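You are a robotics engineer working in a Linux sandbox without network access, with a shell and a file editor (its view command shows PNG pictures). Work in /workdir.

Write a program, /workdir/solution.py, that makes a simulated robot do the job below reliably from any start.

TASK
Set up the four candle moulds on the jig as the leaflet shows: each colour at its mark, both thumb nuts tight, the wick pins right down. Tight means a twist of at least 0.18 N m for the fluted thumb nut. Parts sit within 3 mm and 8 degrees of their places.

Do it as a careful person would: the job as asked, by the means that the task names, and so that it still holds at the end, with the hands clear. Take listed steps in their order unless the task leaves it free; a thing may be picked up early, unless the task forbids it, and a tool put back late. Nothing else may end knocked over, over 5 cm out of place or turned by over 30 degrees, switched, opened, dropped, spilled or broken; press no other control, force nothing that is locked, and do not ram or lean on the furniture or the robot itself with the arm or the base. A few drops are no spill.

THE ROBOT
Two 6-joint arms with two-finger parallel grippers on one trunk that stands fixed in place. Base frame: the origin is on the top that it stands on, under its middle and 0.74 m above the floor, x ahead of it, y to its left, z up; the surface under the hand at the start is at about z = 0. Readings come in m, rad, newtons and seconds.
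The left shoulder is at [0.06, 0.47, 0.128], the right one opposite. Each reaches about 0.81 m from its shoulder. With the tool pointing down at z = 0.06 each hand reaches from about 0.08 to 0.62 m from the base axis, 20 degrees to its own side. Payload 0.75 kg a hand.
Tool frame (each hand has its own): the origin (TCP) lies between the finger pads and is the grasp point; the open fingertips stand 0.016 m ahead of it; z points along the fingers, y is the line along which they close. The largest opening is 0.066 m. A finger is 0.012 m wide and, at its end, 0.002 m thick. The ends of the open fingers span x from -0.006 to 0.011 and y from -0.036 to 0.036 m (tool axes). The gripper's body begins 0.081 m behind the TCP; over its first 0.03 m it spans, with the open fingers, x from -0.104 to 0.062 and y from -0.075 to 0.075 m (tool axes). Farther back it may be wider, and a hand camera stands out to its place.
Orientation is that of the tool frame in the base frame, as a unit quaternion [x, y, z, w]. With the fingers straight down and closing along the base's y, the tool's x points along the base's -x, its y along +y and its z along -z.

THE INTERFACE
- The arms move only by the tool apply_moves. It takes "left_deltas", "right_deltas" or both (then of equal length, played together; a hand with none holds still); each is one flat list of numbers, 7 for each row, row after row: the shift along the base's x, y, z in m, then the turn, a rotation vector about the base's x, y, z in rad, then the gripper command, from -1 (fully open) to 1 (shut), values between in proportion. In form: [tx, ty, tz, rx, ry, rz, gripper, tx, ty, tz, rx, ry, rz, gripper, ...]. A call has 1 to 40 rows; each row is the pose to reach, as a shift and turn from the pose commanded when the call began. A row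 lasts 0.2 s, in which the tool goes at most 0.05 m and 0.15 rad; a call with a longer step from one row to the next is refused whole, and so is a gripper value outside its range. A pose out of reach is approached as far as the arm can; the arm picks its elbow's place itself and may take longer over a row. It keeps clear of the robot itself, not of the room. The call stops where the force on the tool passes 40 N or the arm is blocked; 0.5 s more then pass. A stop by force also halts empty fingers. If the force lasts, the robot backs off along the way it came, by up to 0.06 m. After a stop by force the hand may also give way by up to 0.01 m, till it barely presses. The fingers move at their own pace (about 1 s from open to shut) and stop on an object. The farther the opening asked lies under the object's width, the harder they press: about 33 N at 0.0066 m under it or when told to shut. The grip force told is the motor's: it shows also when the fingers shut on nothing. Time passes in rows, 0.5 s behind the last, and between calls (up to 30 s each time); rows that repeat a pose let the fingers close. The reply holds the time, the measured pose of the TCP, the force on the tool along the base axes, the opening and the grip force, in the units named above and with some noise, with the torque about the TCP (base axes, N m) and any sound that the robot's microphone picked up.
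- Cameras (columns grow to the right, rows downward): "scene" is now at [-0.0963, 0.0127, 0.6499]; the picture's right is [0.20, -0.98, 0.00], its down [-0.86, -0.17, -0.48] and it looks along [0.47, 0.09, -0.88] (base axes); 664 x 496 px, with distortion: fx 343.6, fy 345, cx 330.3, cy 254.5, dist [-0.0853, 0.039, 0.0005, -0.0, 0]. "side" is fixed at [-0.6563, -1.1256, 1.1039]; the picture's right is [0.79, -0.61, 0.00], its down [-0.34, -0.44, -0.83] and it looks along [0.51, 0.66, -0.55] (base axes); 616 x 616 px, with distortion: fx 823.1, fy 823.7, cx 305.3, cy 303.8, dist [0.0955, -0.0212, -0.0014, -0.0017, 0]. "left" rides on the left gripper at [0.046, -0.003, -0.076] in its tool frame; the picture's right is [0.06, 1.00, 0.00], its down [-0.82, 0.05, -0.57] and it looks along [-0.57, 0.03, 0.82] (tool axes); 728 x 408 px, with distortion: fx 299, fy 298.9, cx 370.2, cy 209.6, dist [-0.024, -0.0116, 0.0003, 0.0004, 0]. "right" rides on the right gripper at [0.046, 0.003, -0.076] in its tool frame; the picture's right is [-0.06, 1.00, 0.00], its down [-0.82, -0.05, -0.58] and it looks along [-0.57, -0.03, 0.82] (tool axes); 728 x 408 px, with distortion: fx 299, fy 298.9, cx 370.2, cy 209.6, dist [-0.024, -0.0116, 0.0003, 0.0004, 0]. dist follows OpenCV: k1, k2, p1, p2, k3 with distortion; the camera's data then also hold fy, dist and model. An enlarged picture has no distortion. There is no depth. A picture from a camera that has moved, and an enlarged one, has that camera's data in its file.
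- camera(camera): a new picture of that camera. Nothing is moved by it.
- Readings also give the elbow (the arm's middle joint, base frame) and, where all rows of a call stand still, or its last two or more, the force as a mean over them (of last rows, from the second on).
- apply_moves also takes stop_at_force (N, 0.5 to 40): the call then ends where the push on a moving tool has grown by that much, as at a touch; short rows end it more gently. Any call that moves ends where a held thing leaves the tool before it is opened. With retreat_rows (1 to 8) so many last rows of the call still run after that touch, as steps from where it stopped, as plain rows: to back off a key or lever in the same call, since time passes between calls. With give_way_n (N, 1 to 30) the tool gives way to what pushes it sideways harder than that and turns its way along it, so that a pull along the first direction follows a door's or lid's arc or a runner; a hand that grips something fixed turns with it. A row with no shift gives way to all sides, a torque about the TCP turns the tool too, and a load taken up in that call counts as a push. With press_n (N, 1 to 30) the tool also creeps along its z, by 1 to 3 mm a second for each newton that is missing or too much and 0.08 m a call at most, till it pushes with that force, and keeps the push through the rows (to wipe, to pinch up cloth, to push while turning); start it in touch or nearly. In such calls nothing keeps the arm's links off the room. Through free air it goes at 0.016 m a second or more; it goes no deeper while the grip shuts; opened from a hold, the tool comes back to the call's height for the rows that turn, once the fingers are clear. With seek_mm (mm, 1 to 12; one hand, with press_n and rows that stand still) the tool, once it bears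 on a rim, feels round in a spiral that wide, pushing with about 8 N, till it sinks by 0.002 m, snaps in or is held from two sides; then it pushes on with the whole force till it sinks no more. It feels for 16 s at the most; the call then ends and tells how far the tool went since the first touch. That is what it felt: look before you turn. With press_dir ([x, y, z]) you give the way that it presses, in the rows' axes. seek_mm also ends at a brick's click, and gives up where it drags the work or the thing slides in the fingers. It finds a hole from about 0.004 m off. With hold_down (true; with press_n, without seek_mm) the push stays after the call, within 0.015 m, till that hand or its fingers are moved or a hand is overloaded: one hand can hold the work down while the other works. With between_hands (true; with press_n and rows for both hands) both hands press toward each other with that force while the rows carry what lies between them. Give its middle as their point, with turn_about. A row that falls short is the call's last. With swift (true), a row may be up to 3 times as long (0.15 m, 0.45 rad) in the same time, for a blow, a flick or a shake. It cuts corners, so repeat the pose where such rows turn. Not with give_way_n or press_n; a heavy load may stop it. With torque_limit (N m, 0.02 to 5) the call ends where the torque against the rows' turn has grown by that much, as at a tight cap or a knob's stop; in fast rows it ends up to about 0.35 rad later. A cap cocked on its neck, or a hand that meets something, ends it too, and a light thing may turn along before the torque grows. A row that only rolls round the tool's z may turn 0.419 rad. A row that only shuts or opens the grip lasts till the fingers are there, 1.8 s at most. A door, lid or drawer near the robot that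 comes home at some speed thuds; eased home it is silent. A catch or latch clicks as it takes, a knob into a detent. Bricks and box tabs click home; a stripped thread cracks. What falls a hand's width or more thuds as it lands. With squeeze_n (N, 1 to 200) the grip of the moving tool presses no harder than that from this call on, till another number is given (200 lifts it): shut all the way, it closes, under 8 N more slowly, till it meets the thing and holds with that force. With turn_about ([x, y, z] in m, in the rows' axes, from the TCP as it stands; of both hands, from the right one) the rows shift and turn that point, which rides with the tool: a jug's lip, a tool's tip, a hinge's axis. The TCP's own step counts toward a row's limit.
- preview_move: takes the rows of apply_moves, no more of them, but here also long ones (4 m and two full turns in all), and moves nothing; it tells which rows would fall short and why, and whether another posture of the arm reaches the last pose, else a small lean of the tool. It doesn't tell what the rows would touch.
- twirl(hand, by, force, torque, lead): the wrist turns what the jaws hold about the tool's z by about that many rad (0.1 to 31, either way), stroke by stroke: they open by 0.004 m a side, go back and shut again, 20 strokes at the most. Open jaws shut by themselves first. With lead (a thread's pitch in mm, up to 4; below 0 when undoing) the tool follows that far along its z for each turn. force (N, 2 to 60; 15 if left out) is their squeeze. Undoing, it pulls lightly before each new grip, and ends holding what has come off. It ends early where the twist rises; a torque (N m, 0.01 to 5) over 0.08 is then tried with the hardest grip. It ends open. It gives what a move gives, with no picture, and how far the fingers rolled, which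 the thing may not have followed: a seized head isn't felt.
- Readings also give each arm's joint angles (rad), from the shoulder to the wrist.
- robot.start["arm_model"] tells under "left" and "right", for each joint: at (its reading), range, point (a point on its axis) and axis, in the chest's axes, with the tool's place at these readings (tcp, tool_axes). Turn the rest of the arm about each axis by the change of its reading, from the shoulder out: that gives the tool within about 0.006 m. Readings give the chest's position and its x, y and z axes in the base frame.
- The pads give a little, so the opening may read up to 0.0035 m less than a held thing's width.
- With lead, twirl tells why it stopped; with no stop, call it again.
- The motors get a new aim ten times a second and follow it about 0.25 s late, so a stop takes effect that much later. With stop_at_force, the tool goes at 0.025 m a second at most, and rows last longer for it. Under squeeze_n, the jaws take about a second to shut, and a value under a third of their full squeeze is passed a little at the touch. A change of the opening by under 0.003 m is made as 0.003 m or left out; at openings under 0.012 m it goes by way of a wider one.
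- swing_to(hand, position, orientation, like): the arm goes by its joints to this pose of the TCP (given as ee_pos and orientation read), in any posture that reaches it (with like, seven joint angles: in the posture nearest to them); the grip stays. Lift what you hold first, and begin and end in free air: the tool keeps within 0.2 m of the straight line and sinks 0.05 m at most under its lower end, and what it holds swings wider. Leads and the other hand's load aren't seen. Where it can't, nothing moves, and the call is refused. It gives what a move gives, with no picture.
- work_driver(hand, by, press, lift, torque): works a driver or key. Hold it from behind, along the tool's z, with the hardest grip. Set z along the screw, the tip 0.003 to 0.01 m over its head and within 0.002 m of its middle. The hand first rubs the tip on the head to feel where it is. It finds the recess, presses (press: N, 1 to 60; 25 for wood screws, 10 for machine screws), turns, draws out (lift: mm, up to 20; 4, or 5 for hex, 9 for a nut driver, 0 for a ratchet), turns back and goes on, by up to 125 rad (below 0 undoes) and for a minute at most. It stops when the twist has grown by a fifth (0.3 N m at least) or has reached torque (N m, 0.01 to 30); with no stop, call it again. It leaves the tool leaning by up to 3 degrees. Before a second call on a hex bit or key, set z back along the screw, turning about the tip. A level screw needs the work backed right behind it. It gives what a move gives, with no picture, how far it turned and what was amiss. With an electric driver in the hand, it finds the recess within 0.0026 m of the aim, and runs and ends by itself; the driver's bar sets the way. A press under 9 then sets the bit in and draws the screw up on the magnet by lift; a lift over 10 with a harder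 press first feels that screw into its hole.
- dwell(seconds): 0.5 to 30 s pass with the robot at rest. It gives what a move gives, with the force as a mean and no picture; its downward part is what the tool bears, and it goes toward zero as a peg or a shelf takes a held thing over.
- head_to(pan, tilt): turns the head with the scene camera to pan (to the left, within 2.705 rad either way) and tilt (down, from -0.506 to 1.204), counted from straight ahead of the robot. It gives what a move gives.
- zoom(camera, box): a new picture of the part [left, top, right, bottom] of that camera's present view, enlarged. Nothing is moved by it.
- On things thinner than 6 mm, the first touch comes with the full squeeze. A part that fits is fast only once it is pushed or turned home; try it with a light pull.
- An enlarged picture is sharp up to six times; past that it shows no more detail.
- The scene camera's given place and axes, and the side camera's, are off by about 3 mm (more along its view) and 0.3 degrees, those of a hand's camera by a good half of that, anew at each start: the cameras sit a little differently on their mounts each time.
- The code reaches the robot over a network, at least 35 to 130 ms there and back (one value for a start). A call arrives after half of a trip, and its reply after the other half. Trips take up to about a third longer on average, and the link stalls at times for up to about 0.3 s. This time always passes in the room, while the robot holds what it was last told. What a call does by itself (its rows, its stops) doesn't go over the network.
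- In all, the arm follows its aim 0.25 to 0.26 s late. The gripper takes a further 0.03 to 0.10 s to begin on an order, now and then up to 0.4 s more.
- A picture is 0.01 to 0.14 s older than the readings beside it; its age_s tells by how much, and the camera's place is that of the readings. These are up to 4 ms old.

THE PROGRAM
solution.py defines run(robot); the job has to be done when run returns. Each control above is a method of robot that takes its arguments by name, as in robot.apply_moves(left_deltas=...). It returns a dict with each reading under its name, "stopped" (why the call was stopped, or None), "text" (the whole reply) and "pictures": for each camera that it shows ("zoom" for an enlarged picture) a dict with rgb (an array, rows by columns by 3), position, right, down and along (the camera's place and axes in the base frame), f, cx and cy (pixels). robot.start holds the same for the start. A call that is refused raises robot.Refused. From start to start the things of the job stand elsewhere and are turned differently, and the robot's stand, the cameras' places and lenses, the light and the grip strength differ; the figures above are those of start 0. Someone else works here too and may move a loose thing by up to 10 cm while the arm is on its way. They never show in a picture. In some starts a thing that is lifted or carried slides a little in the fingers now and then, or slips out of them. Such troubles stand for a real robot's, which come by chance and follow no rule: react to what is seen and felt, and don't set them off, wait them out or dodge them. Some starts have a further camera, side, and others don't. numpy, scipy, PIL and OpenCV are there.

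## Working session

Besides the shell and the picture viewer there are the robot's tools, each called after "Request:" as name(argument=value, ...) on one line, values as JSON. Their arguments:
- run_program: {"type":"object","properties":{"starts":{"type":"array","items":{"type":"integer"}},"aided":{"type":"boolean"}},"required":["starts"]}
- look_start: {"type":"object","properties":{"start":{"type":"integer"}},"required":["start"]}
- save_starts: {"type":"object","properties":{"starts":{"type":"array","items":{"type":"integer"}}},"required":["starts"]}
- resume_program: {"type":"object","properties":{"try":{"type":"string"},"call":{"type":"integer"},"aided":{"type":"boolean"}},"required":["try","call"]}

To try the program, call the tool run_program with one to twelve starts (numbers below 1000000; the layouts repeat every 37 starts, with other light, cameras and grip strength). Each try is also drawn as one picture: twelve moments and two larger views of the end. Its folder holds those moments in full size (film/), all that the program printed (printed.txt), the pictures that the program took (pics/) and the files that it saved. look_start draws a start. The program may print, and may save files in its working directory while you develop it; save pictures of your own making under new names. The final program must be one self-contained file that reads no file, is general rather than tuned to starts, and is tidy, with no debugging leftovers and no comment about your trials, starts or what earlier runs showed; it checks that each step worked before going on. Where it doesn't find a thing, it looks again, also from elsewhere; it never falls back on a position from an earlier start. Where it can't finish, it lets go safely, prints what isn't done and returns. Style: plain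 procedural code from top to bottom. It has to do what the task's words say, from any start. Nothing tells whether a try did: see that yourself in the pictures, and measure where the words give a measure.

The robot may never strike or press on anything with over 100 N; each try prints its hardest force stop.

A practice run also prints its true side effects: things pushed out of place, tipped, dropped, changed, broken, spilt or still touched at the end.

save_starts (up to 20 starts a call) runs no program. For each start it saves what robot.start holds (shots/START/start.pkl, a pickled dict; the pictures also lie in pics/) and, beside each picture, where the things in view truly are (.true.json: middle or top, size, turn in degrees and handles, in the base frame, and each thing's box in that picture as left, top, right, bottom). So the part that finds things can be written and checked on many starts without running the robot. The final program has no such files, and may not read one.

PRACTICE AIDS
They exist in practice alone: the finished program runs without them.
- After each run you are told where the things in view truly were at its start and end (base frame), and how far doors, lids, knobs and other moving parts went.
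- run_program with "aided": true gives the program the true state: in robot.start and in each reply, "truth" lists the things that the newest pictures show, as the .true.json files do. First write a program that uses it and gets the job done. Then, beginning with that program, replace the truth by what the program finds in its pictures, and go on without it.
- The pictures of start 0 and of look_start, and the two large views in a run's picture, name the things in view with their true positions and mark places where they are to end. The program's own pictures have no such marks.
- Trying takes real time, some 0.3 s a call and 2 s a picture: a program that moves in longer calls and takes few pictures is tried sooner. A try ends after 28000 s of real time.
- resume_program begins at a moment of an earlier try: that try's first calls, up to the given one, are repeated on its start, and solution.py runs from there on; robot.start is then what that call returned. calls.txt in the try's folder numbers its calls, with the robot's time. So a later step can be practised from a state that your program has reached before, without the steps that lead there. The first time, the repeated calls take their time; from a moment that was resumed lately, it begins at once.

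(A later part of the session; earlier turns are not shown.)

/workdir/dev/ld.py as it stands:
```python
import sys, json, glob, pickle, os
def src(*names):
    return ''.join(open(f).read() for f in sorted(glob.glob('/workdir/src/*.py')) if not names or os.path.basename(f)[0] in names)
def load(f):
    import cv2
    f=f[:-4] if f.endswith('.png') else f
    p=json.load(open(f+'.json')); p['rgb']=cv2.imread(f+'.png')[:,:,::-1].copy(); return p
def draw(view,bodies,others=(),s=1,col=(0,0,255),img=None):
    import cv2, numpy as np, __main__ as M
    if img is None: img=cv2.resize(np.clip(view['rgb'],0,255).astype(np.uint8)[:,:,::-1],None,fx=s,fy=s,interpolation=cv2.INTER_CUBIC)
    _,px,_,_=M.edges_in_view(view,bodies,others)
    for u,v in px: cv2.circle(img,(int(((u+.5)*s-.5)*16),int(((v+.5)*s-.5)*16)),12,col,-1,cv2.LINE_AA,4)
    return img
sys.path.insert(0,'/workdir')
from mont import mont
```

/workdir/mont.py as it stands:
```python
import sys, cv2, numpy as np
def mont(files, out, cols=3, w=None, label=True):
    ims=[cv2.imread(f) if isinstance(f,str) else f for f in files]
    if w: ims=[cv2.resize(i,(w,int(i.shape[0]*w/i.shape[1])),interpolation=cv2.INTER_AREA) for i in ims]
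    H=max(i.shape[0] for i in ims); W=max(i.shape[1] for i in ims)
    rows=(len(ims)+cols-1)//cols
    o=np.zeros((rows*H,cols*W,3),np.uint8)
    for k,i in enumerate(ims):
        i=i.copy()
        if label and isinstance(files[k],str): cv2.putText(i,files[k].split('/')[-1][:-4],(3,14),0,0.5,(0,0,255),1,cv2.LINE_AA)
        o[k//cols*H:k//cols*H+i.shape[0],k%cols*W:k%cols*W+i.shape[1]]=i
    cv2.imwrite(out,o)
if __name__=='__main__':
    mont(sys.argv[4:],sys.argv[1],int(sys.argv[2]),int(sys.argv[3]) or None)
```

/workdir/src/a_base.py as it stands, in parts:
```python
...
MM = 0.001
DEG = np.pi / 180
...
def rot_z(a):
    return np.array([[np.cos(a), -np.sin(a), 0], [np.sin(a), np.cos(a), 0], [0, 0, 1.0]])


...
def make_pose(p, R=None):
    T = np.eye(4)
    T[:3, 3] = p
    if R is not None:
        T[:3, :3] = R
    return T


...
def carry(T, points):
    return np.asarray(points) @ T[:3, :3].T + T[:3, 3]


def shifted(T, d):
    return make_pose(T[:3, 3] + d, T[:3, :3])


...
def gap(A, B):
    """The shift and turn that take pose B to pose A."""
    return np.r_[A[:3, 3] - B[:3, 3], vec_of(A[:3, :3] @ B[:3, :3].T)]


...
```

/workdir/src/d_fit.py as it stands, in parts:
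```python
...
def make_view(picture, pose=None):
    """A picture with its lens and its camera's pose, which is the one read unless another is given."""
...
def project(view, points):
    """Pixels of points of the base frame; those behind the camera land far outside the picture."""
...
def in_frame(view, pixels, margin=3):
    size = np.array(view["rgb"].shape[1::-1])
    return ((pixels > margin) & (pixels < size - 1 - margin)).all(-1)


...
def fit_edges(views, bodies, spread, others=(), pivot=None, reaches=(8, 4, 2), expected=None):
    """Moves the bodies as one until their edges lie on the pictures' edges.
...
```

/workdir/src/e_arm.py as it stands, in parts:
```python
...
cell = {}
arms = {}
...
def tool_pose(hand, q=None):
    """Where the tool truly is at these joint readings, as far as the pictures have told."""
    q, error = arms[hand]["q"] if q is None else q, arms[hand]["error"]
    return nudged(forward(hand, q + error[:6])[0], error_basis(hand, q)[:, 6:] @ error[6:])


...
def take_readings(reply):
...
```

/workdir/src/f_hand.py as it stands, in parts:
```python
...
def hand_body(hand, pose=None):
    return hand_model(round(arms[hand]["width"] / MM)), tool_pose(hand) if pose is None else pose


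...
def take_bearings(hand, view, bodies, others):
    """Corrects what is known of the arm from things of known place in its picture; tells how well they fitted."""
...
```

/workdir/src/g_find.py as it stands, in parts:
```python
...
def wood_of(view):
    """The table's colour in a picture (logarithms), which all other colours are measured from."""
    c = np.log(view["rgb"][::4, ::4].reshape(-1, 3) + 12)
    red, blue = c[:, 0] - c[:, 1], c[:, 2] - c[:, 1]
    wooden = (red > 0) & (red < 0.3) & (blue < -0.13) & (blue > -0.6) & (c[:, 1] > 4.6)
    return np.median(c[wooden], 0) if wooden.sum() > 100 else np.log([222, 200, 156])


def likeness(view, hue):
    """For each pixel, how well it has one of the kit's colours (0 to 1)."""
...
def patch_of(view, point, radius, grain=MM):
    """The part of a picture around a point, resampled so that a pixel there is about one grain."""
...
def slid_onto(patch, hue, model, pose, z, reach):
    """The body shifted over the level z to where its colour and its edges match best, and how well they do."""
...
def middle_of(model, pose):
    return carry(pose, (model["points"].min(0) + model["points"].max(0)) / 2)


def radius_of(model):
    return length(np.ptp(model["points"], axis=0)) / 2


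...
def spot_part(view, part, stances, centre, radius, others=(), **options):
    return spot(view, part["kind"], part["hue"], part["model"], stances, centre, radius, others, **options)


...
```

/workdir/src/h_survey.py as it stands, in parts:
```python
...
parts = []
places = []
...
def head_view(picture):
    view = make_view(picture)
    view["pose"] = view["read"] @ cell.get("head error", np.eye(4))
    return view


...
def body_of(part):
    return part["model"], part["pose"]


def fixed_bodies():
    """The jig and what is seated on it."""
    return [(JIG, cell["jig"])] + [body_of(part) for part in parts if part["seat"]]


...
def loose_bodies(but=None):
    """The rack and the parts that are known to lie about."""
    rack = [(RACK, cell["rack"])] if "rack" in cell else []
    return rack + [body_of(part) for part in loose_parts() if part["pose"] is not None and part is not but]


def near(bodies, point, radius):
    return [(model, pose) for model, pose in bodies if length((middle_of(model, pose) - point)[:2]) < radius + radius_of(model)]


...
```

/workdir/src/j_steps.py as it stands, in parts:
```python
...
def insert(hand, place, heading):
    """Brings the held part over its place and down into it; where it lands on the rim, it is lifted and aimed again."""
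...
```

View /workdir/pics/a.png

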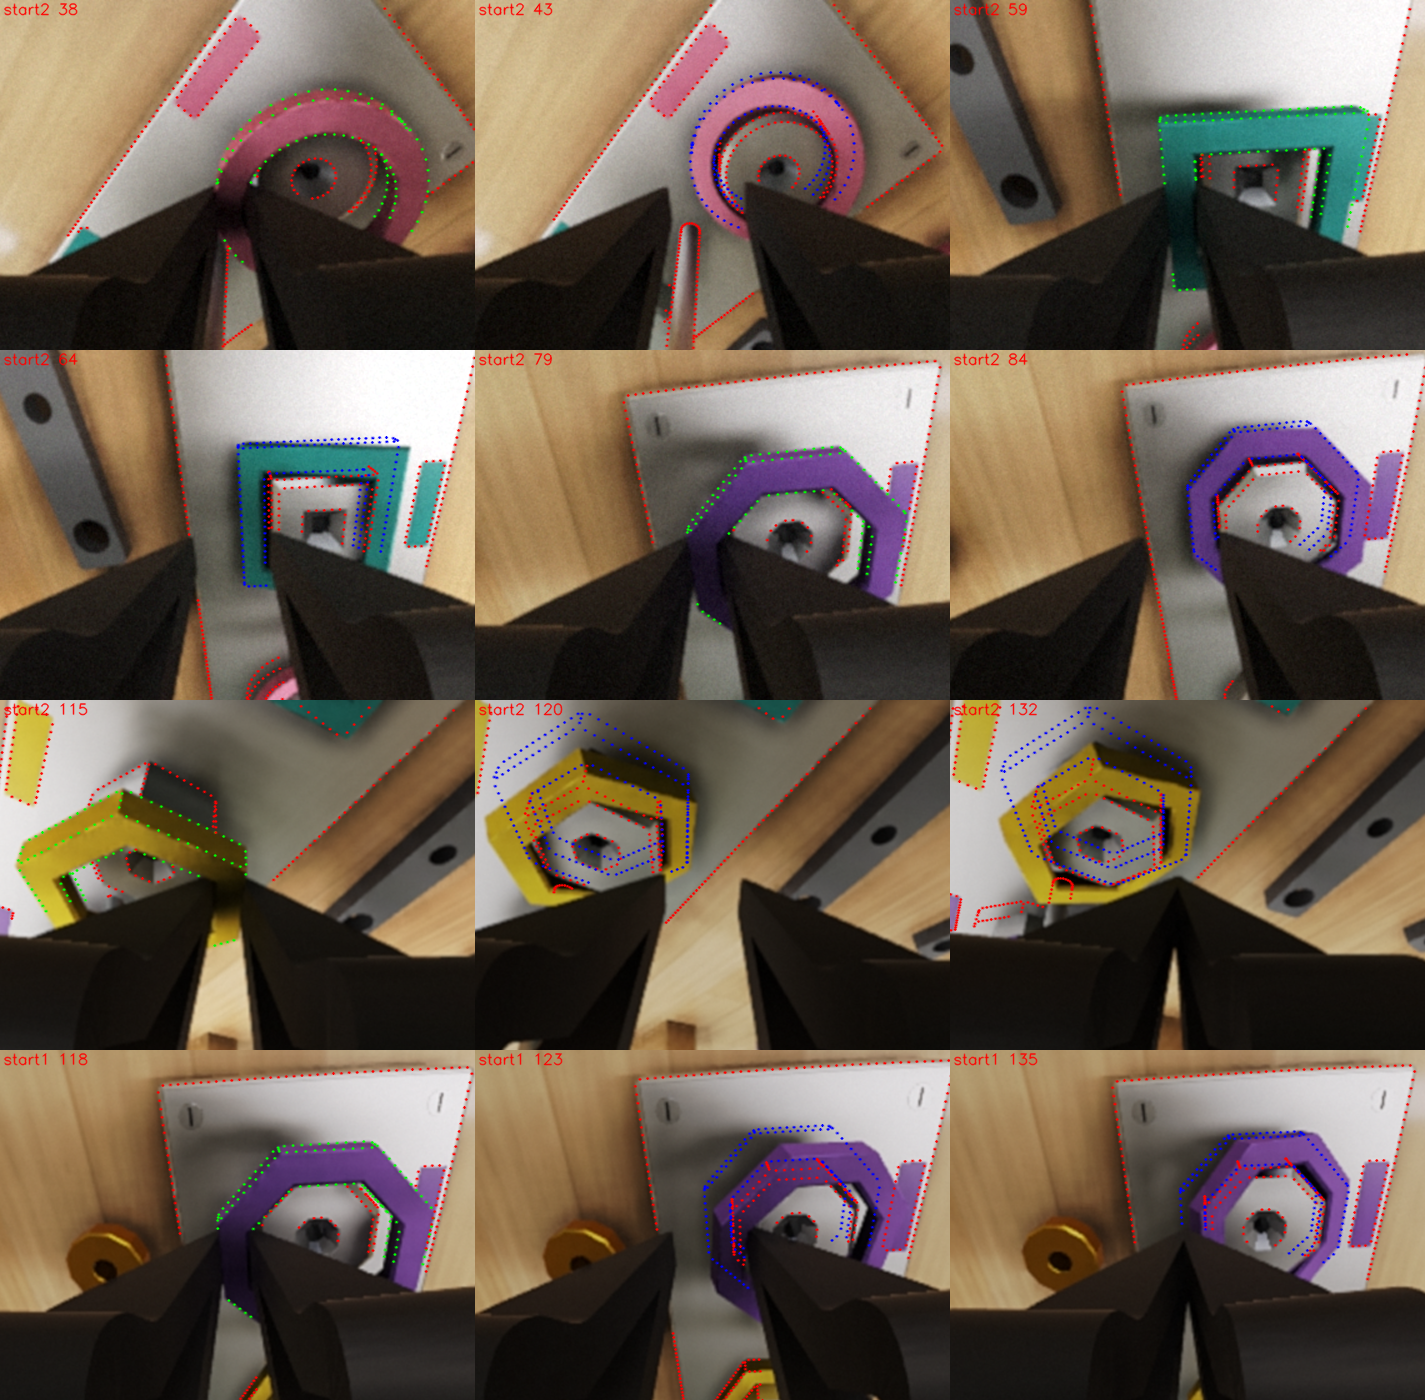

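```bash
cd /workdir/runs; python3 -c "
import pickle
L=pickle.load(open('013_start10/log.pkl','rb'))
for d in L:
    if d['call']=='twirl': print(d['n'],d['args']); print(d['text']); print([k for k in d.keys()])
" | grep -v -e '^right' -e '^chest' -e '^head' | cut -c1-300; grep -v -e relax -e travel 013_start3/out.txt | sed 's/  */ /g' | cut -c1-170 | awk '$1>=212 && $1<=232'
```

```text
406 {'hand': 'left', 'by': 6.3, 'force': 15, 'torque': 0.26, 'lead': 1.25}
t: 598.9
left_ee_pos: [0.2875, 0.279, 0.1408]
left_orientation: [0.694, 0.72, -0.023, -0.014]
left_contact_force: [3.6, -2.3, 3.9]
left_mean force: [3.86, -2.5, 4.9]
left_torque: [0.27, 0.22, -0.04]
left_width: 0.0657
left_grip_force: 0.2
left_joint angles: [0.668, -0.136, 0.0, 2.023, 0.045, 1.288, -0.88]
left_elbow: [0.074, 0.4589, 0.4333]
fingers rolled: 6.301
strokes: 4
['stopped', 'text', 't', 'left_ee_pos', 'left_orientation', 'left_contact_force', 'left_mean force', 'left_torque', 'left_width', 'left_grip_force', 'left_joint angles', 'left_elbow', 'right_ee_pos', 'right_orientation', 'right_contact_force', 'right_mean force', 'right_torque', 'right_width', 'righ
408 {'hand': 'left', 'by': 6.3, 'force': 15, 'torque': 0.26, 'lead': 1.25}
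t: 643.1
left_ee_pos: [0.2869, 0.2819, 0.1396]
left_orientation: [0.691, 0.722, -0.031, -0.016]
left_contact_force: [-1.1, 1.7, -1.8]
left_mean force: [-1.4, 1.94, -1.72]
left_torque: [-0.1, -0.3, 0.01]
left_width: 0.0657
left_grip_force: 0.0
left_joint angles: [0.653, -0.14, 0.0, 2.032, 0.059, 1.288, -0.892]
left_elbow: [0.074, 0.4589, 0.4333]
fingers rolled: 6.301
strokes: 4
['stopped', 'text', 't', 'left_ee_pos', 'left_orientation', 'left_contact_force', 'left_mean force', 'left_torque', 'left_width', 'left_grip_force', 'left_joint angles', 'left_elbow', 'right_ee_pos', 'right_orientation', 'right_contact_force', 'right_mean force', 'right_torque', 'right_width', 'righ
410 {'hand': 'left', 'by': 25, 'force': 15, 'torque': 0.26, 'lead': 1.25}
t: 734.5
left_ee_pos: [0.2879, 0.2804, 0.132]
left_orientation: [0.971, -0.237, -0.03, 0.019]
left_contact_force: [-2.6, 2.6, 0.3]
left_mean force: [-2.21, 2.96, 1.57]
left_torque: [0.21, 0.12, -0.01]
left_width: 0.066
left_grip_force: 0.1
left_joint angles: [0.654, -0.126, 0.0, 2.044, 0.061, 1.262, -2.986]
left_elbow: [0.0768, 0.4571, 0.4329]
fingers rolled: 3.473
strokes: 6
['stopped', 'text', 't', 'left_ee_pos', 'left_orientation', 'left_contact_force', 'left_mean force', 'left_torque', 'left_width', 'left_grip_force', 'left_joint angles', 'left_elbow', 'right_ee_pos', 'right_orientation', 'right_contact_force', 'right_mean force', 'right_torque', 'right_width', 'righ
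412 {'hand': 'left', 'by': 25, 'force': 15, 'torque': 0.26, 'lead': 1.25}
t: 790.9
left_ee_pos: [0.2939, 0.2865, 0.1281]
left_orientation: [0.975, 0.22, -0.029, -0.007]
left_contact_force: [1.8, -0.3, 0.0]
left_mean force: [1.78, -0.84, 0.49]
left_torque: [-0.03, -0.11, -0.04]
left_width: 0.066
left_grip_force: 0.1
left_joint angles: [0.641, -0.112, 0.0, 2.04, 0.037, 1.262, -2.068]
left_elbow: [0.0811, 0.454, 0.433]
fingers rolled: 0.0
strokes: 2
stopped: the twist at the wrist rose to the torque asked for
['stopped', 'text', 't', 'left_ee_pos', 'left_orientation', 'left_contact_force', 'left_mean force', 'left_torque', 'left_width', 'left_grip_force', 'left_joint angles', 'left_elbow', 'right_ee_pos', 'right_orientation', 'right_contact_force', 'right_mean force', 'right_torque', 'right_width', 'righ
212 314 set_fingers left 55.60 w 55.60 N 0.00 moved [ 0.34 -0.11 -1.17 -0.21 -0.02 -0.11]
213 316 glide left moved [ 0.95 0.09 40.48] off [ 0.95 0.09 0.48 -0.18 -0.19 0. ] F [-0.2, -0.5, -7.1] w 55.60
213 316 ===== purple tube -> purple tube right 0.16 take [90.11 0. 0. 0. ] 55.60 put [449.87 0. 0. 0. ] 55.60 at [114.66 -0.89 0. ]
218 328 measure right purple tube 0.87 arm [ 0.1 -0.15 -0.55 0.16 -0.32 -0.08] part [114.74 -0.99 0.14] 1.45 0.12
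219 331 glide right moved [ 1.65 -0.32 -132.36] off [ 0.07 0.23 1.04 -0.05 -0.19 0.13] F [-0.3, 2.8, 4.6] w 55.60
220 331 measure right purple tube 0.78 arm [-0.02 -0.03 0.79 -0.05 0.12 0.01] part [114.63 -1.13 0.38] 0.23 0.13
221 333 glide right moved [ 0.23 -0.17 -35.85] off [ 0.32 0.16 -0.26 0.07 -0.08 -0.08] F [0.6, 2.5, 4.6] w 55.60
223 335 set_fingers right 0.00 w 42.70 N 18.80 moved [ 0.55 -0.83 0.29 -0.21 -0.08 0.1 ]
225 336 check_held right 0.79 change [-0.08 -0.04 0.24 0.01 0.1 0.05] foot [ 0.49 -0.04 58.28] axis [ 0.16 0.01 -57.3 ]
227 341 check_held right 0.42 change [0. 0. 0. 0. 0. 0.] foot [ 0.49 -0.04 58.28] axis [ 0.16 0.01 -57.3 ]
227 341 take_bearings right 0.57 [-0.47 -0.23 -0.84 0.17 -0.21 0. ]
227 341 look_ahead purple tube held off [ 2.86 1.26 32.83 0.93 -0.91 0.29]
228 342 glide right moved [ 0.07 0.32 -2.49] off [ 2. 0.63 11.34 1.09 -1.05 0.26] F [-1.2, -5.6, 20.7] w 37.50
229 342 check_held raised Trouble('the purple tube has slipped out of the fingers')
229 342 look_ahead raised Trouble('the purple tube has slipped out of the fingers')
229 342 TROUBLE the purple tube has slipped out of the fingers
231 344 set_fingers right 55.60 w 55.40 N 0.10 moved [ 0.47 -0.14 -0.2 0.02 -0.14 0.02]
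```

```bash
cd /workdir/dev; python3 v1.py 013_start10 405 407 409 411 413 417 314 331 437 013_start3 225 227 229
```

```text
(no output)
```

View /workdir/pics/a.png

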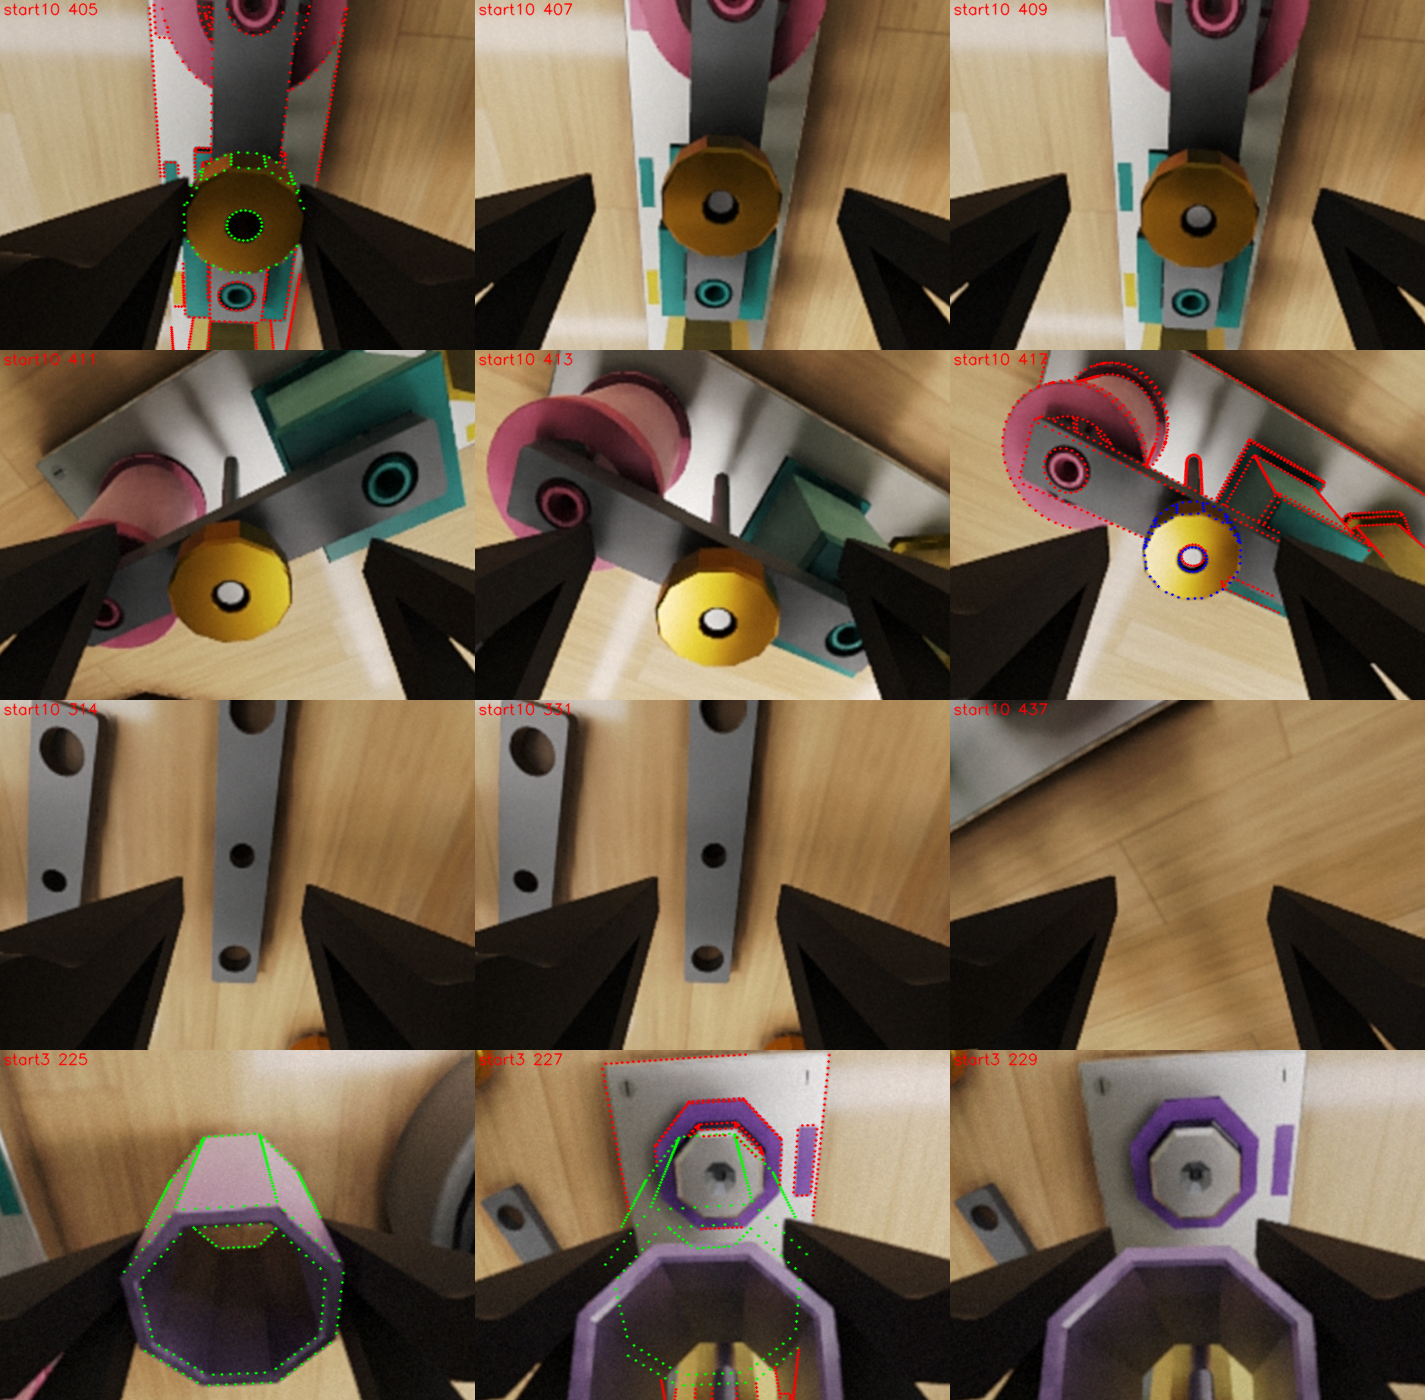

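```bash
cd /workdir/dev; cat > off.py <<'EOF'
# offline helpers: load a saved state of a run and its pictures
from ld import *
exec(src())
import zlib
np.set_printoptions(precision=2, suppress=True, linewidth=200)
U=np.r_[[1000]*3,[57.3]*3]
@functools.cache
def log(run): return {d['n']:d for d in pickle.load(open(f'../runs/{run}/log.pkl','rb'))}
@functools.cache
def files(run):
    N=[n for n,d in log(run).items() if d['call'] in('camera','zoom')]
    F=sorted(glob.glob(f'../runs/{run}/pics/*.png'),key=lambda f:int(os.path.basename(f).split('_')[0]))[-len(N):]
    return dict(zip(N,F))
def state(run,n):
    c,a,p,q=pickle.loads(zlib.decompress(open(f'../runs/{run}/state_{n}.bin','rb').read())); cell.update(c); arms.update(a); parts[:]=p; places[:]=q
def at(run,n):
    L=log(run); k=max(k for k in L if k<=n and 'left_ee_pos' in L[k]); take_readings(L[k])
def view_at(run,n,hand):
    at(run,n); v=make_view(load(files(run)[n])); v['pose']=tool_pose(hand)@arms[hand]['eye']; return v
EOF
cat > n1.py <<'EOF'
from off import *
run='013_start10'; state(run,405); nut=arms['left']['holds']; arms['left']['holds']=None
P=[p for p in places if p['name']=='left nut'][0]
for n in (405,407,409,411,413,417):
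    v=view_at(run,n,'left'); T0=tool_pose('left')
    s=take_bearings('left',v,fixed_bodies(),[(nut['model'],shifted(P['pose'],[0,0,0.008]))])
    best=(0,)
    for dz in range(-2,16,2):
      for yaw in (0,10,20):
        g=shifted(P['pose'],[0,0,dz*MM])@make_pose([0,0,0],rot_z(yaw*DEG))
        m,sh,cov=fit_edges([v],[(nut['model'],g)],[.7*MM,.7*MM,3*MM,2*DEG,2*DEG,8*DEG],[hand_body('left')],middle_of(nut['model'],g),(4,3,2,2))
        if sh>best[0]: best=(sh,gap(m@g,P['pose'])*U)
    print(n,round(s,2),gap(tool_pose('left'),T0)*U,'nut',round(best[0],2),best[1],'tool',(tool_pose('left')[:3,3]-P['pose'][:3,3])*1000,tool_pose('left')[:3,2]*57.3)
EOF
python3 n1.py; cat ../runs/013_start10/calls.txt | sed -n 404,414p | cut -c1-200; ls ../runs/013_start10 | grep -v state_
```

```text
405 0.88 [-0.02 -0.   -0.    0.   -0.01  0.  ] nut 0.83 [-0.36  0.19 11.3   0.82  0.51 -0.37] tool [-0.3  -2.07 31.15] [ -0.3    0.21 -57.3 ]
407 0.89 [-0.05 -0.12  0.15 -0.03  0.03 -0.03] nut 0.9 [-0.64  0.49  6.83 -0.31 -0.51  1.46] tool [-1.13 -4.84 29.74] [ -0.22   0.35 -57.3 ]
409 0.9 [ 0.05  0.28 -0.25  0.04 -0.01 -0.03] nut 0.91 [-0.76  0.5   5.55 -0.23  0.   -0.41] tool [-1.88 -1.47 28.09] [ -0.94  -0.03 -57.29]
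411 0.72 [ 0.17 -0.71  0.28  0.2   0.06 -0.04] nut 0.92 [-0.17 -0.27  5.47  0.13 -0.07 10.41] tool [-0.79 -3.38 20.68] [ -1.43   0.2  -57.28]
413 0.71 [ 0.15  0.36 -0.53 -0.16  0.23 -0.21] nut 0.87 [-0.01  0.41  4.98  0.2  -0.11 -1.94] tool [ 5.4   2.79 16.56] [ -1.21   1.32 -57.27]
417 0.72 [ 0.2   0.02  0.71 -0.06 -0.09  0.07] nut 0.82 [-0.06  0.57  5.62  1.17 -1.36 27.28] tool [ 4.3   1.83 46.49] [ -0.78   0.55 -57.29]
404 557.3 s apply_moves
405 557.4 s camera
406 598.9 s twirl
407 599.0 s camera
408 643.1 s twirl
409 643.2 s camera
410 734.5 s twirl
411 734.6 s camera
412 790.9 s twirl
413 791.0 s camera
414 791.8 s apply_moves
calls.txt
film
film.png
fits.pkl
log.pkl
out.txt
pics
printed.txt
solution.py
```

```bash
cd /workdir/dev; cat > n2.py <<'EOF'
from off import *
run='013_start10'; state(run,435)
P=[p for p in places if p['name']=='left nut'][0]
ims=[]
for n,f in files(run).items():
    if 424<=n<=435 and log(run)[n]['call']=='zoom':
        p=load(f); v=head_view(p); px=project(v,P['pose'][:3,3])
        if in_frame(v,px,40):
            u,w=px.astype(int); im=p['rgb'][max(w-80,0):w+80,max(u-130,0):u+130,::-1]; ims.append(cv2.resize(im,None,fx=2.7,fy=2.7,interpolation=cv2.INTER_CUBIC)); print(n,px)
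mont(ims[:2],'../pics/a.png',2)
EOF
python3 n2.py; ls ../pics | head -80
```

```text
428 [550.01 217.88]
a.png
b.png
m0.png
m1.png
s1.png
s10.png
s13.png
s15.png
s17.png
s2.png
s3.png
s4.png
s5.png
s7.png
s8.png
s9.png
```

View /workdir/pics/a.png

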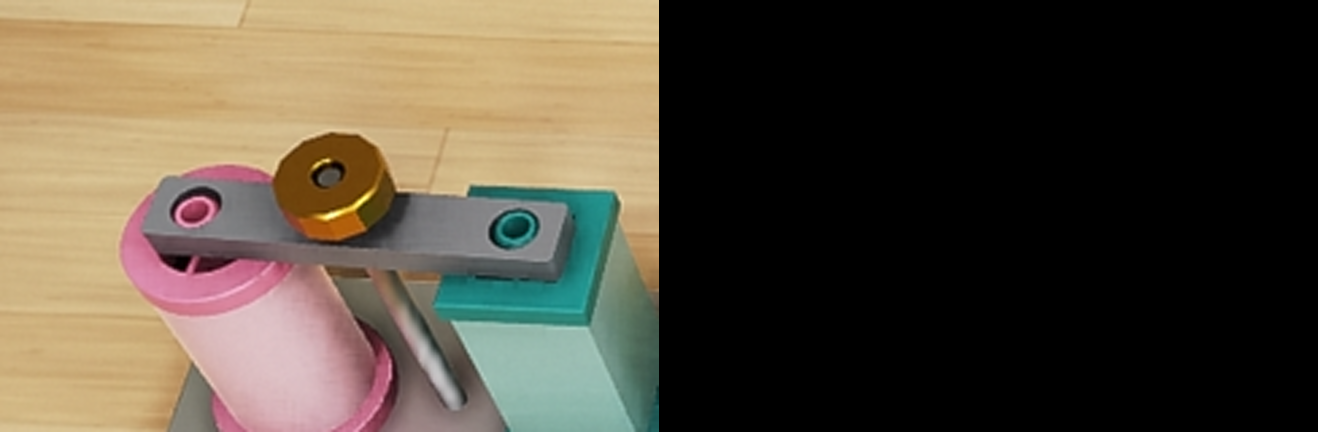

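```bash
cd /workdir/runs; for r in 002_start0 003_start0 004_start0; do echo $r; ls $r/pics | grep png | head -40 | tr '\n' ' '; done
```

```text
002_start0
000_left.png 000_right.png 000_scene.png 000_side.png 002_scene.png 003_zoom.png 004_zoom.png 005_zoom.png 006_zoom.png 007_zoom.png 008_zoom.png 009_zoom.png 010_zoom.png 011_zoom.png 012_zoom.png 013_zoom.png 014_zoom.png 015_zoom.png 003_start0
000_left.png 000_right.png 000_scene.png 000_side.png 089_left.png 090_zoom.png 091_zoom.png 093_zoom.png 095_left.png 096_zoom.png 098_left.png 099_zoom.png 102_left.png 103_zoom.png 104_zoom.png 105_zoom.png 108_left.png 109_zoom.png 110_zoom.png 112_left.png 113_zoom.png 115_left.png 116_zoom.png 117_zoom.png 119_left.png 120_zoom.png 123_left.png 124_zoom.png 004_start0
000_left.png 000_right.png 000_scene.png 000_side.png 003_scene.png 004_zoom.png 005_zoom.png 006_zoom.png 008_left.png 011_left.png 013_left.png 015_left.png 019_left.png 021_left.png 024_left.png 026_left.png 030_right.png 032_right.png 035_right.png 037_right.png 041_right.png 043_right.png 046_right.png 048_right.png 
```

```bash
cd /workdir/runs; python3 -c "
import cv2,sys
sys.path.insert(0,'/workdir')
from mont import mont
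ims=[cv2.resize(cv2.imread('003_start0/pics/%s.png'%n),None,fx=.45,fy=.45,interpolation=cv2.INTER_AREA) for n in ['090_zoom','091_zoom','093_zoom','096_zoom','099_zoom','103_zoom']]
print([i.shape for i in ims]); mont(ims,'../pics/a.png',3)
ims=[cv2.resize(cv2.imread('002_start0/pics/%03d_zoom.png'%n),None,fx=.45,fy=.45,interpolation=cv2.INTER_AREA) for n in range(3,15)]
mont(ims,'../pics/b.png',4)
"
```

```text
[(184, 328, 3), (224, 299, 3), (277, 277, 3), (184, 328, 3), (184, 328, 3), (184, 328, 3)]
```

View /workdir/pics/b.png

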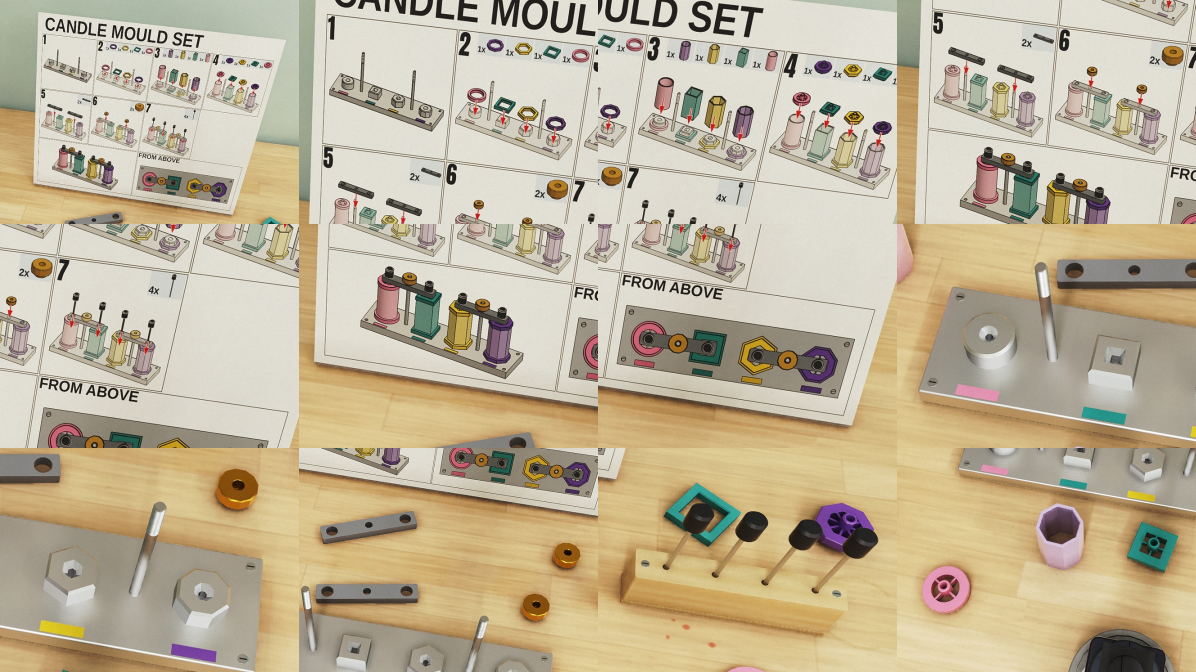

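```bash
cd /workdir/runs; python3 -c "
import cv2,sys
sys.path.insert(0,'/workdir')
from mont import mont
a=cv2.imread('002_start0/pics/008_zoom.png'); b=cv2.imread('002_start0/pics/007_zoom.png'); c=cv2.imread('002_start0/pics/006_zoom.png')
print(a.shape)
ims=[cv2.resize(x,None,fx=3,fy=3,interpolation=cv2.INTER_CUBIC) for x in (a[130:300,150:480],b[60:230,0:330])]
mont(ims,'../pics/a.png',1)
"
```

```text
(498, 664, 3)
```

View /workdir/pics/a.png

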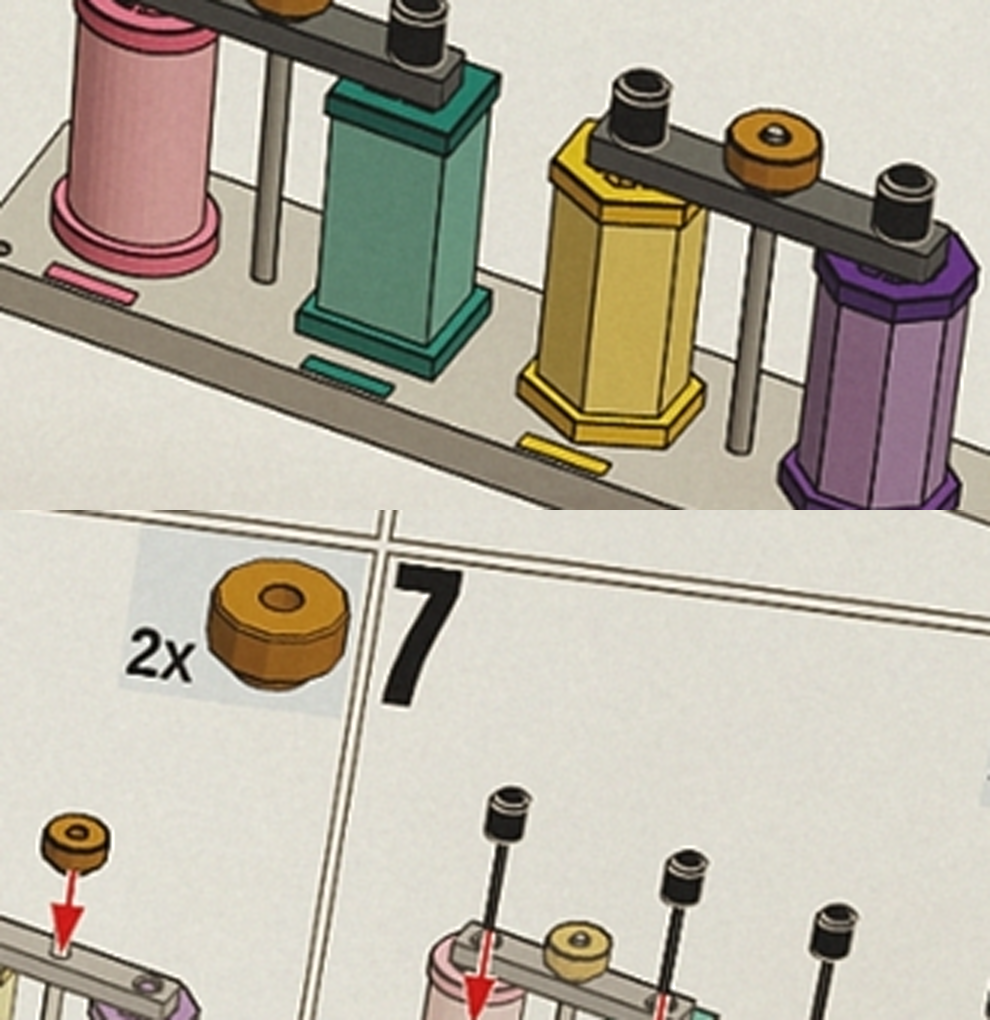

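```bash
cd /workdir/dev; cat > n3.py <<'EOF'
from off import *
run='013_start10'; state(run,312)
part=[p for p in parts if p['kind']=='bar' and abs(p['pose'][0,3]-.4529)<.003][0]
for n in (314,331,348):
    v=view_at(run,n,'left'); middle=middle_of(*body_of(part))
    others=[b for b in fixed_bodies()+loose_bodies() if b[1] is not part['pose']]
    st=[make_pose([0,0,0],rot_z(y))@part['pose'] for y in np.array([0,9,-9])*DEG]
    f=spot_part(v,part,st,middle,25*MM,near(others,middle,.1)+[hand_body('left')],loose=(4*MM,1.5*DEG),count=4)
    print(n,[(round(s,2),gap(p,part['pose'])*U) for s,p in f], np.exp(wood_of(v)))
    px=project(v,carry(part['pose'],[[.02,0,.01],[-.02,0,.01]])).astype(int)
    likeness(v,'steel'); print([[round(float(c[b,a]),2) for c in v['cache']['tint']] for a,b in px],[likeness(v,'steel')[b,a] for a,b in px], v['rgb'][px[0,1],px[0,0]])
    print(fit_edges([v],[body_of(part)],[4*MM]*3+[.03,.03,.1],[hand_body('left')],middle,(12,8,4,2))[1])
    for s in st:
        reach=int((8*MM+.35*radius_of(part['model']))/MM); patch=patch_of(v,middle,radius_of(part['model'])+(reach+5)*MM,MM)
        s0=shifted(s,(middle-middle_of(part['model'],s))*[1,1,0])
        sc,p=slid_onto(patch,'steel',part['model'],s0,middle[2],reach); print('   ',round(sc,2),gap(p,part['pose'])*U)
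EOF
python3 n3.py
```

```text
314 [(np.float64(0.3), array([-0.02, -0.07, -0.06,  0.12,  0.1 , -0.01]))] [182. 146. 102.]
[[-0.22, 0.36, -0.25], [-0.22, 0.34, -0.33]] [np.float32(0.0), np.float32(0.0)] [99. 99. 99.]
1.0
    1.21 [0. 0. 0. 0. 0. 0.]
    0.53 [12.29  5.38  0.    0.    0.    9.  ]
    0.64 [-1.15 25.67  0.    0.    0.   -9.  ]
331 [(np.float64(0.3), array([ 0.45, -0.25, -0.19,  0.13,  0.09, -0.03]))] [186. 149. 104.]
[[-0.23, 0.35, -0.24], [-0.22, 0.35, -0.31]] [np.float32(0.0), np.float32(0.0)] [ 99. 100.  99.]
1.0
    1.2 [1.  0.1 0.  0.  0.  0. ]
    0.59 [13.31  5.44  0.    0.    0.    9.  ]
    0.64 [-5.49  5.42  0.    0.    0.   -9.  ]
348 [(np.float64(0.3), array([ 0.23, -0.32, -0.11,  0.2 ,  0.08, -0.06]))] [191. 153. 107.]
[[-0.21, 0.35, -0.23], [-0.23, 0.33, -0.32]] [np.float32(0.0), np.float32(0.0)] [105. 104. 103.]
1.0
    1.21 [0. 0. 0. 0. 0. 0.]
    0.57 [13.15  6.41  0.    0.    0.    9.  ]
    0.64 [-5.5   5.41  0.    0.    0.   -9.  ]
```

```bash
cd /workdir/runs; python3 - <<'EOF'
import glob,re,numpy as np
for f in sorted(glob.glob('01[1-3]_start*/out.txt')):
    part=None; k=0; n=0; out=[]
    for l in open(f):
        if '=====' in l: part=' '.join(l.split()[3:5]); k=0; n+=1
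        m=re.search(r'^\s*(\d+)\s+\d+ check_held \w+ ([\d.]+) change \[(.*?)\]',l)
        if m:
            c=np.array(m[3].split(),float); k+=1
            if k>1 and (np.abs(c[:3]).max()>1.3 or np.abs(c[3:]).max()>2.5 or float(m[2])<0.6): out.append((m[1],part,k,m[2],c.round(1).tolist()))
    print(f,n,'moves'); [print('   ',o) for o in out]
EOF
grep -v -e relax 012_start10/out.txt | sed 's/  */ /g' | cut -c1-200 | grep -B8 -A3 'left the tool' | head -40
```

```text
011_start1/out.txt 2 moves
    ('43', 'pink seal', 2, '0.16', [0.0, 0.0, 0.0, 0.0, 0.0, 0.0])
011_start10/out.txt 3 moves
    ('42', 'pink seal', 4, '0.59', [-1.5, -0.1, -2.3, 0.1, -1.4, -0.0])
    ('68', 'teal seal', 2, '0.79', [0.2, -0.0, 3.3, 0.2, 3.1, 0.0])
011_start3/out.txt 2 moves
    ('38', 'pink seal', 2, '0.25', [0.0, 0.0, 0.0, 0.0, 0.0, 0.0])
    ('40', 'pink seal', 3, '0.30', [0.0, 0.0, 0.0, 0.0, 0.0, 0.0])
    ('43', 'pink seal', 4, '0.37', [0.0, 0.0, 0.0, 0.0, 0.0, 0.0])
012_start1/out.txt 11 moves
    ('224', 'pink cap', 4, '0.97', [-0.5, -0.0, -0.2, -0.7, -2.7, 0.8])
012_start10/out.txt 1 moves
012_start3/out.txt 2 moves
    ('69', 'pink seal', 18, '0.81', [-0.2, -0.1, -1.3, -0.2, -1.0, 0.1])
013_start1/out.txt 6 moves
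013_start10/out.txt 19 moves
    ('57', 'yellow seal', 2, '0.90', [1.0, 0.3, 4.9, -3.3, 3.2, 0.7])
    ('107', 'teal seal', 2, '0.95', [-0.2, -0.1, 3.0, -0.4, 3.5, 0.2])
    ('158', 'pink tube', 4, '0.82', [1.8, -0.3, -3.4, 0.3, 0.5, 0.0])
    ('243', 'pink cap', 4, '0.88', [0.6, 0.3, -2.5, -0.6, 0.9, 0.0])
    ('268', 'teal cap', 4, '0.93', [0.3, -0.1, -1.6, 0.6, 0.4, 0.1])
    ('288', 'yellow cap', 4, '0.84', [0.4, 0.0, -0.5, 0.3, 3.2, -0.2])
013_start2/out.txt 4 moves
    ('36', 'pink seal', 2, '0.90', [-0.2, 0.1, 0.2, -0.1, -2.7, 0.0])
    ('57', 'teal seal', 2, '0.94', [0.6, 0.2, -1.7, -0.4, 0.4, 0.1])
    ('115', 'yellow seal', 4, '0.77', [-0.1, -0.3, -1.2, 2.8, 2.3, -0.8])
013_start3/out.txt 10 moves
    ('70', 'teal seal', 3, '0.92', [0.5, 0.3, -1.7, -1.0, 0.5, -0.1])
    ('106', 'purple seal', 2, '0.72', [1.3, -0.3, 2.1, 0.5, 3.3, 0.9])
    ('165', 'teal tube', 2, '0.84', [0.6, 0.2, 3.2, -0.2, 0.8, -0.1])
    ('227', 'purple tube', 2, '0.42', [0.0, 0.0, 0.0, 0.0, 0.0, 0.0])
 24 54 take_bearings left 0.87 [ 0.18 0.37 -0.65 0.09 0.49 -0.02]
 26 61 travel left [ 88.3 -58.76 164. ] off [-0.52 -0.14 0.96 0.01 -0.08 0.05] q [-1.5 0.68 0.76 -0.05 1.72 0.04]
 27 61 measure left pink seal 0.91 arm [-1.61 -1.21 3.49 -0.61 -0.13 0.14] part [112.25 -56.39 0.45] 0.13 0.15
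 28 64 glide left moved [ 2.85 2.22 -138.42] off [-0.28 -0.01 -0.42 0.04 -0.17 -0.27] F [0.2, -4.7, 4.4] w 20.60
 29 64 measure left pink seal 0.84 arm [-0.29 0.25 0.31 -0.03 0.33 0.01] part [112.83 -56.4 0.5 ] 0.13 0.17
 30 65 glide left moved [ 1.59 -0.31 -10.75] off [ 0.45 -0.06 -0.51 -0.11 -0.21 -0.01] F [-0.4, -4.7, 3.8] w 20.60
 32 68 set_fingers left 0.00 w 7.60 N 18.30 moved [-0.16 -0.04 -0.05 -0.06 -0.05 -0.03]
 34 68 check_held left 0.88 change [ 2.41 -0.1 0.06 -0.91 0.21 -0.83] foot [ 4.07 22.85 19.2 ] axis [ -0.34 -0.91 -57.29]
 36 75 travel raised Trouble('the left arm was stopped: stopped in row 9 (left hand): the held thing left the tool; the commanded pose is now the measured one')
Traceback (most recent call last):
 File "solution.py", line 1587, in run
 try: body(robot)
--
 File "solution.py", line 652, in travel
 drive(hand, up[1:] + [eased(hand, roomy(raised(tool_pose(hand, q), height)), q[5]) for q in across] + down)
 ~~~~~^^^^^^^^^^^^^^^^^^^^^^^^^^^^^^^^^^^^^^^^^^^^^^^^^^^^^^^^^^^^^^^^^^^^^^^^^^^^^^^^^^^^^^^^^^^^^^^^^^^^^^
 File "solution.py", line 575, in drive
 send(hand, commands)
 ~~~~^^^^^^^^^^^^^^^^
 File "solution.py", line 559, in send
 raise Trouble(f"the {hand} arm was stopped: {reply['stopped']}")
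<run_path>.Trouble: the left arm was stopped: stopped in row 9 (left hand): the held thing left the tool; the commanded pose is now the measured one
```

```bash
cd /workdir/dev; cat > n4.py <<'EOF'
from off import *
run='013_start3'; state(run,213); L=log(run)
at(run,225); T=None
d=L[226]; rows=np.array(d['args']['right_deltas']).reshape(-1,7); T0=tool_pose('right')
print(d['stopped'],d.get('heard'),'jig',cell['jig'][:3,3]*1000)
print((T0[:3,3]+rows[:,:3])*1000)
print(d['text'][-300:])
EOF
python3 n4.py
```

```text
None None jig [243.7 -48.9   0. ]
[[ 115.68    2.14  108.52]
 [ 115.38    0.59  133.39]
 [ 115.12   -0.97  158.25]
 [ 114.9    -2.55  183.09]
 [ 117.19   -0.25  188.19]
 [ 141.57    0.23  188.17]
 [ 166.63    0.56  188.15]
 [ 183.11  -26.52  205.21]
 [ 198.65  -49.89  206.21]
 [ 211.88  -74.51  205.84]
 [ 222.71 -100.11  204.07]
 [ 231.1  -126.4   200.89]
 [ 237.02 -153.12  196.28]
 [ 240.48 -179.99  190.24]
 [ 240.48 -179.99  190.24]
 [ 242.03 -177.73  154.87]
 [ 242.1  -177.81  130.49]
 [ 242.22 -177.91  106.13]
 [ 242.37 -178.04   81.79]]
ngles: [0.995, 0.007, 0.0, 1.944, 0.035, 1.183, -0.616]
right_elbow: [0.0941, -0.418, 0.428]
right joints allow a turn about the tool's z of: [3.665, -2.443]
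chest position: [0.0001, -0.0002, 0.128]
chest axes: [[1.0, 0.0, 0.0001], [0.0, 1.0, 0.0], [-0.0001, 0.0, 1.0]]
head pan, tilt: [0.051, 1.002]
```

```bash
cd /workdir/runs; grep -v relax 013_start3/out.txt | sed 's/  */ /g' | cut -c1-170 | awk '$1>=224 && $1<=226'; python3 -c "
import pickle
L=pickle.load(open('013_start3/log.pkl','rb'))
for d in L:
    if d['n'] in (224,226,228): print(d['n'],d['t'],d['right_contact_force'],d['right_torque'],d['right_width'],d['right_grip_force'],d.get('heard'))
print([(d['n'],d['heard']) for d in L if d.get('heard')])
"; ls 013_start3/film; cd ../dev; FULL=1 python3 v1.py 013_start3 225 227
```

```text
225 336 check_held right 0.79 change [-0.08 -0.04 0.24 0.01 0.1 0.05] foot [ 0.49 -0.04 58.28] axis [ 0.16 0.01 -57.3 ]
226 341 travel right [ 243.37 -176.24 110.27] off [ 2.4 0.55 5.66 0.76 -0.71 0.28] q [ 0.99 0.01 1.95 0.04 1.18 -0.62]
224 336.1 [-0.3, 0.1, -7.2] [0.26, 0.04, 0.0] 0.0427 18.8 None
226 340.7 [1.1, 1.6, 12.5] [-0.14, 0.08, 0.06] 0.0389 6.4 None
228 342.3 [-1.2, -5.6, 20.7] [-0.06, 0.08, 0.19] 0.0375 19.5 None
[]
00_0s.png
01_12s.png
02_51s.png
03_70s.png
04_90s.png
05_115s.png
06_152s.png
07_188s.png
08_222s.png
09_262s.png
10_326s.png
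11_352s.png
```

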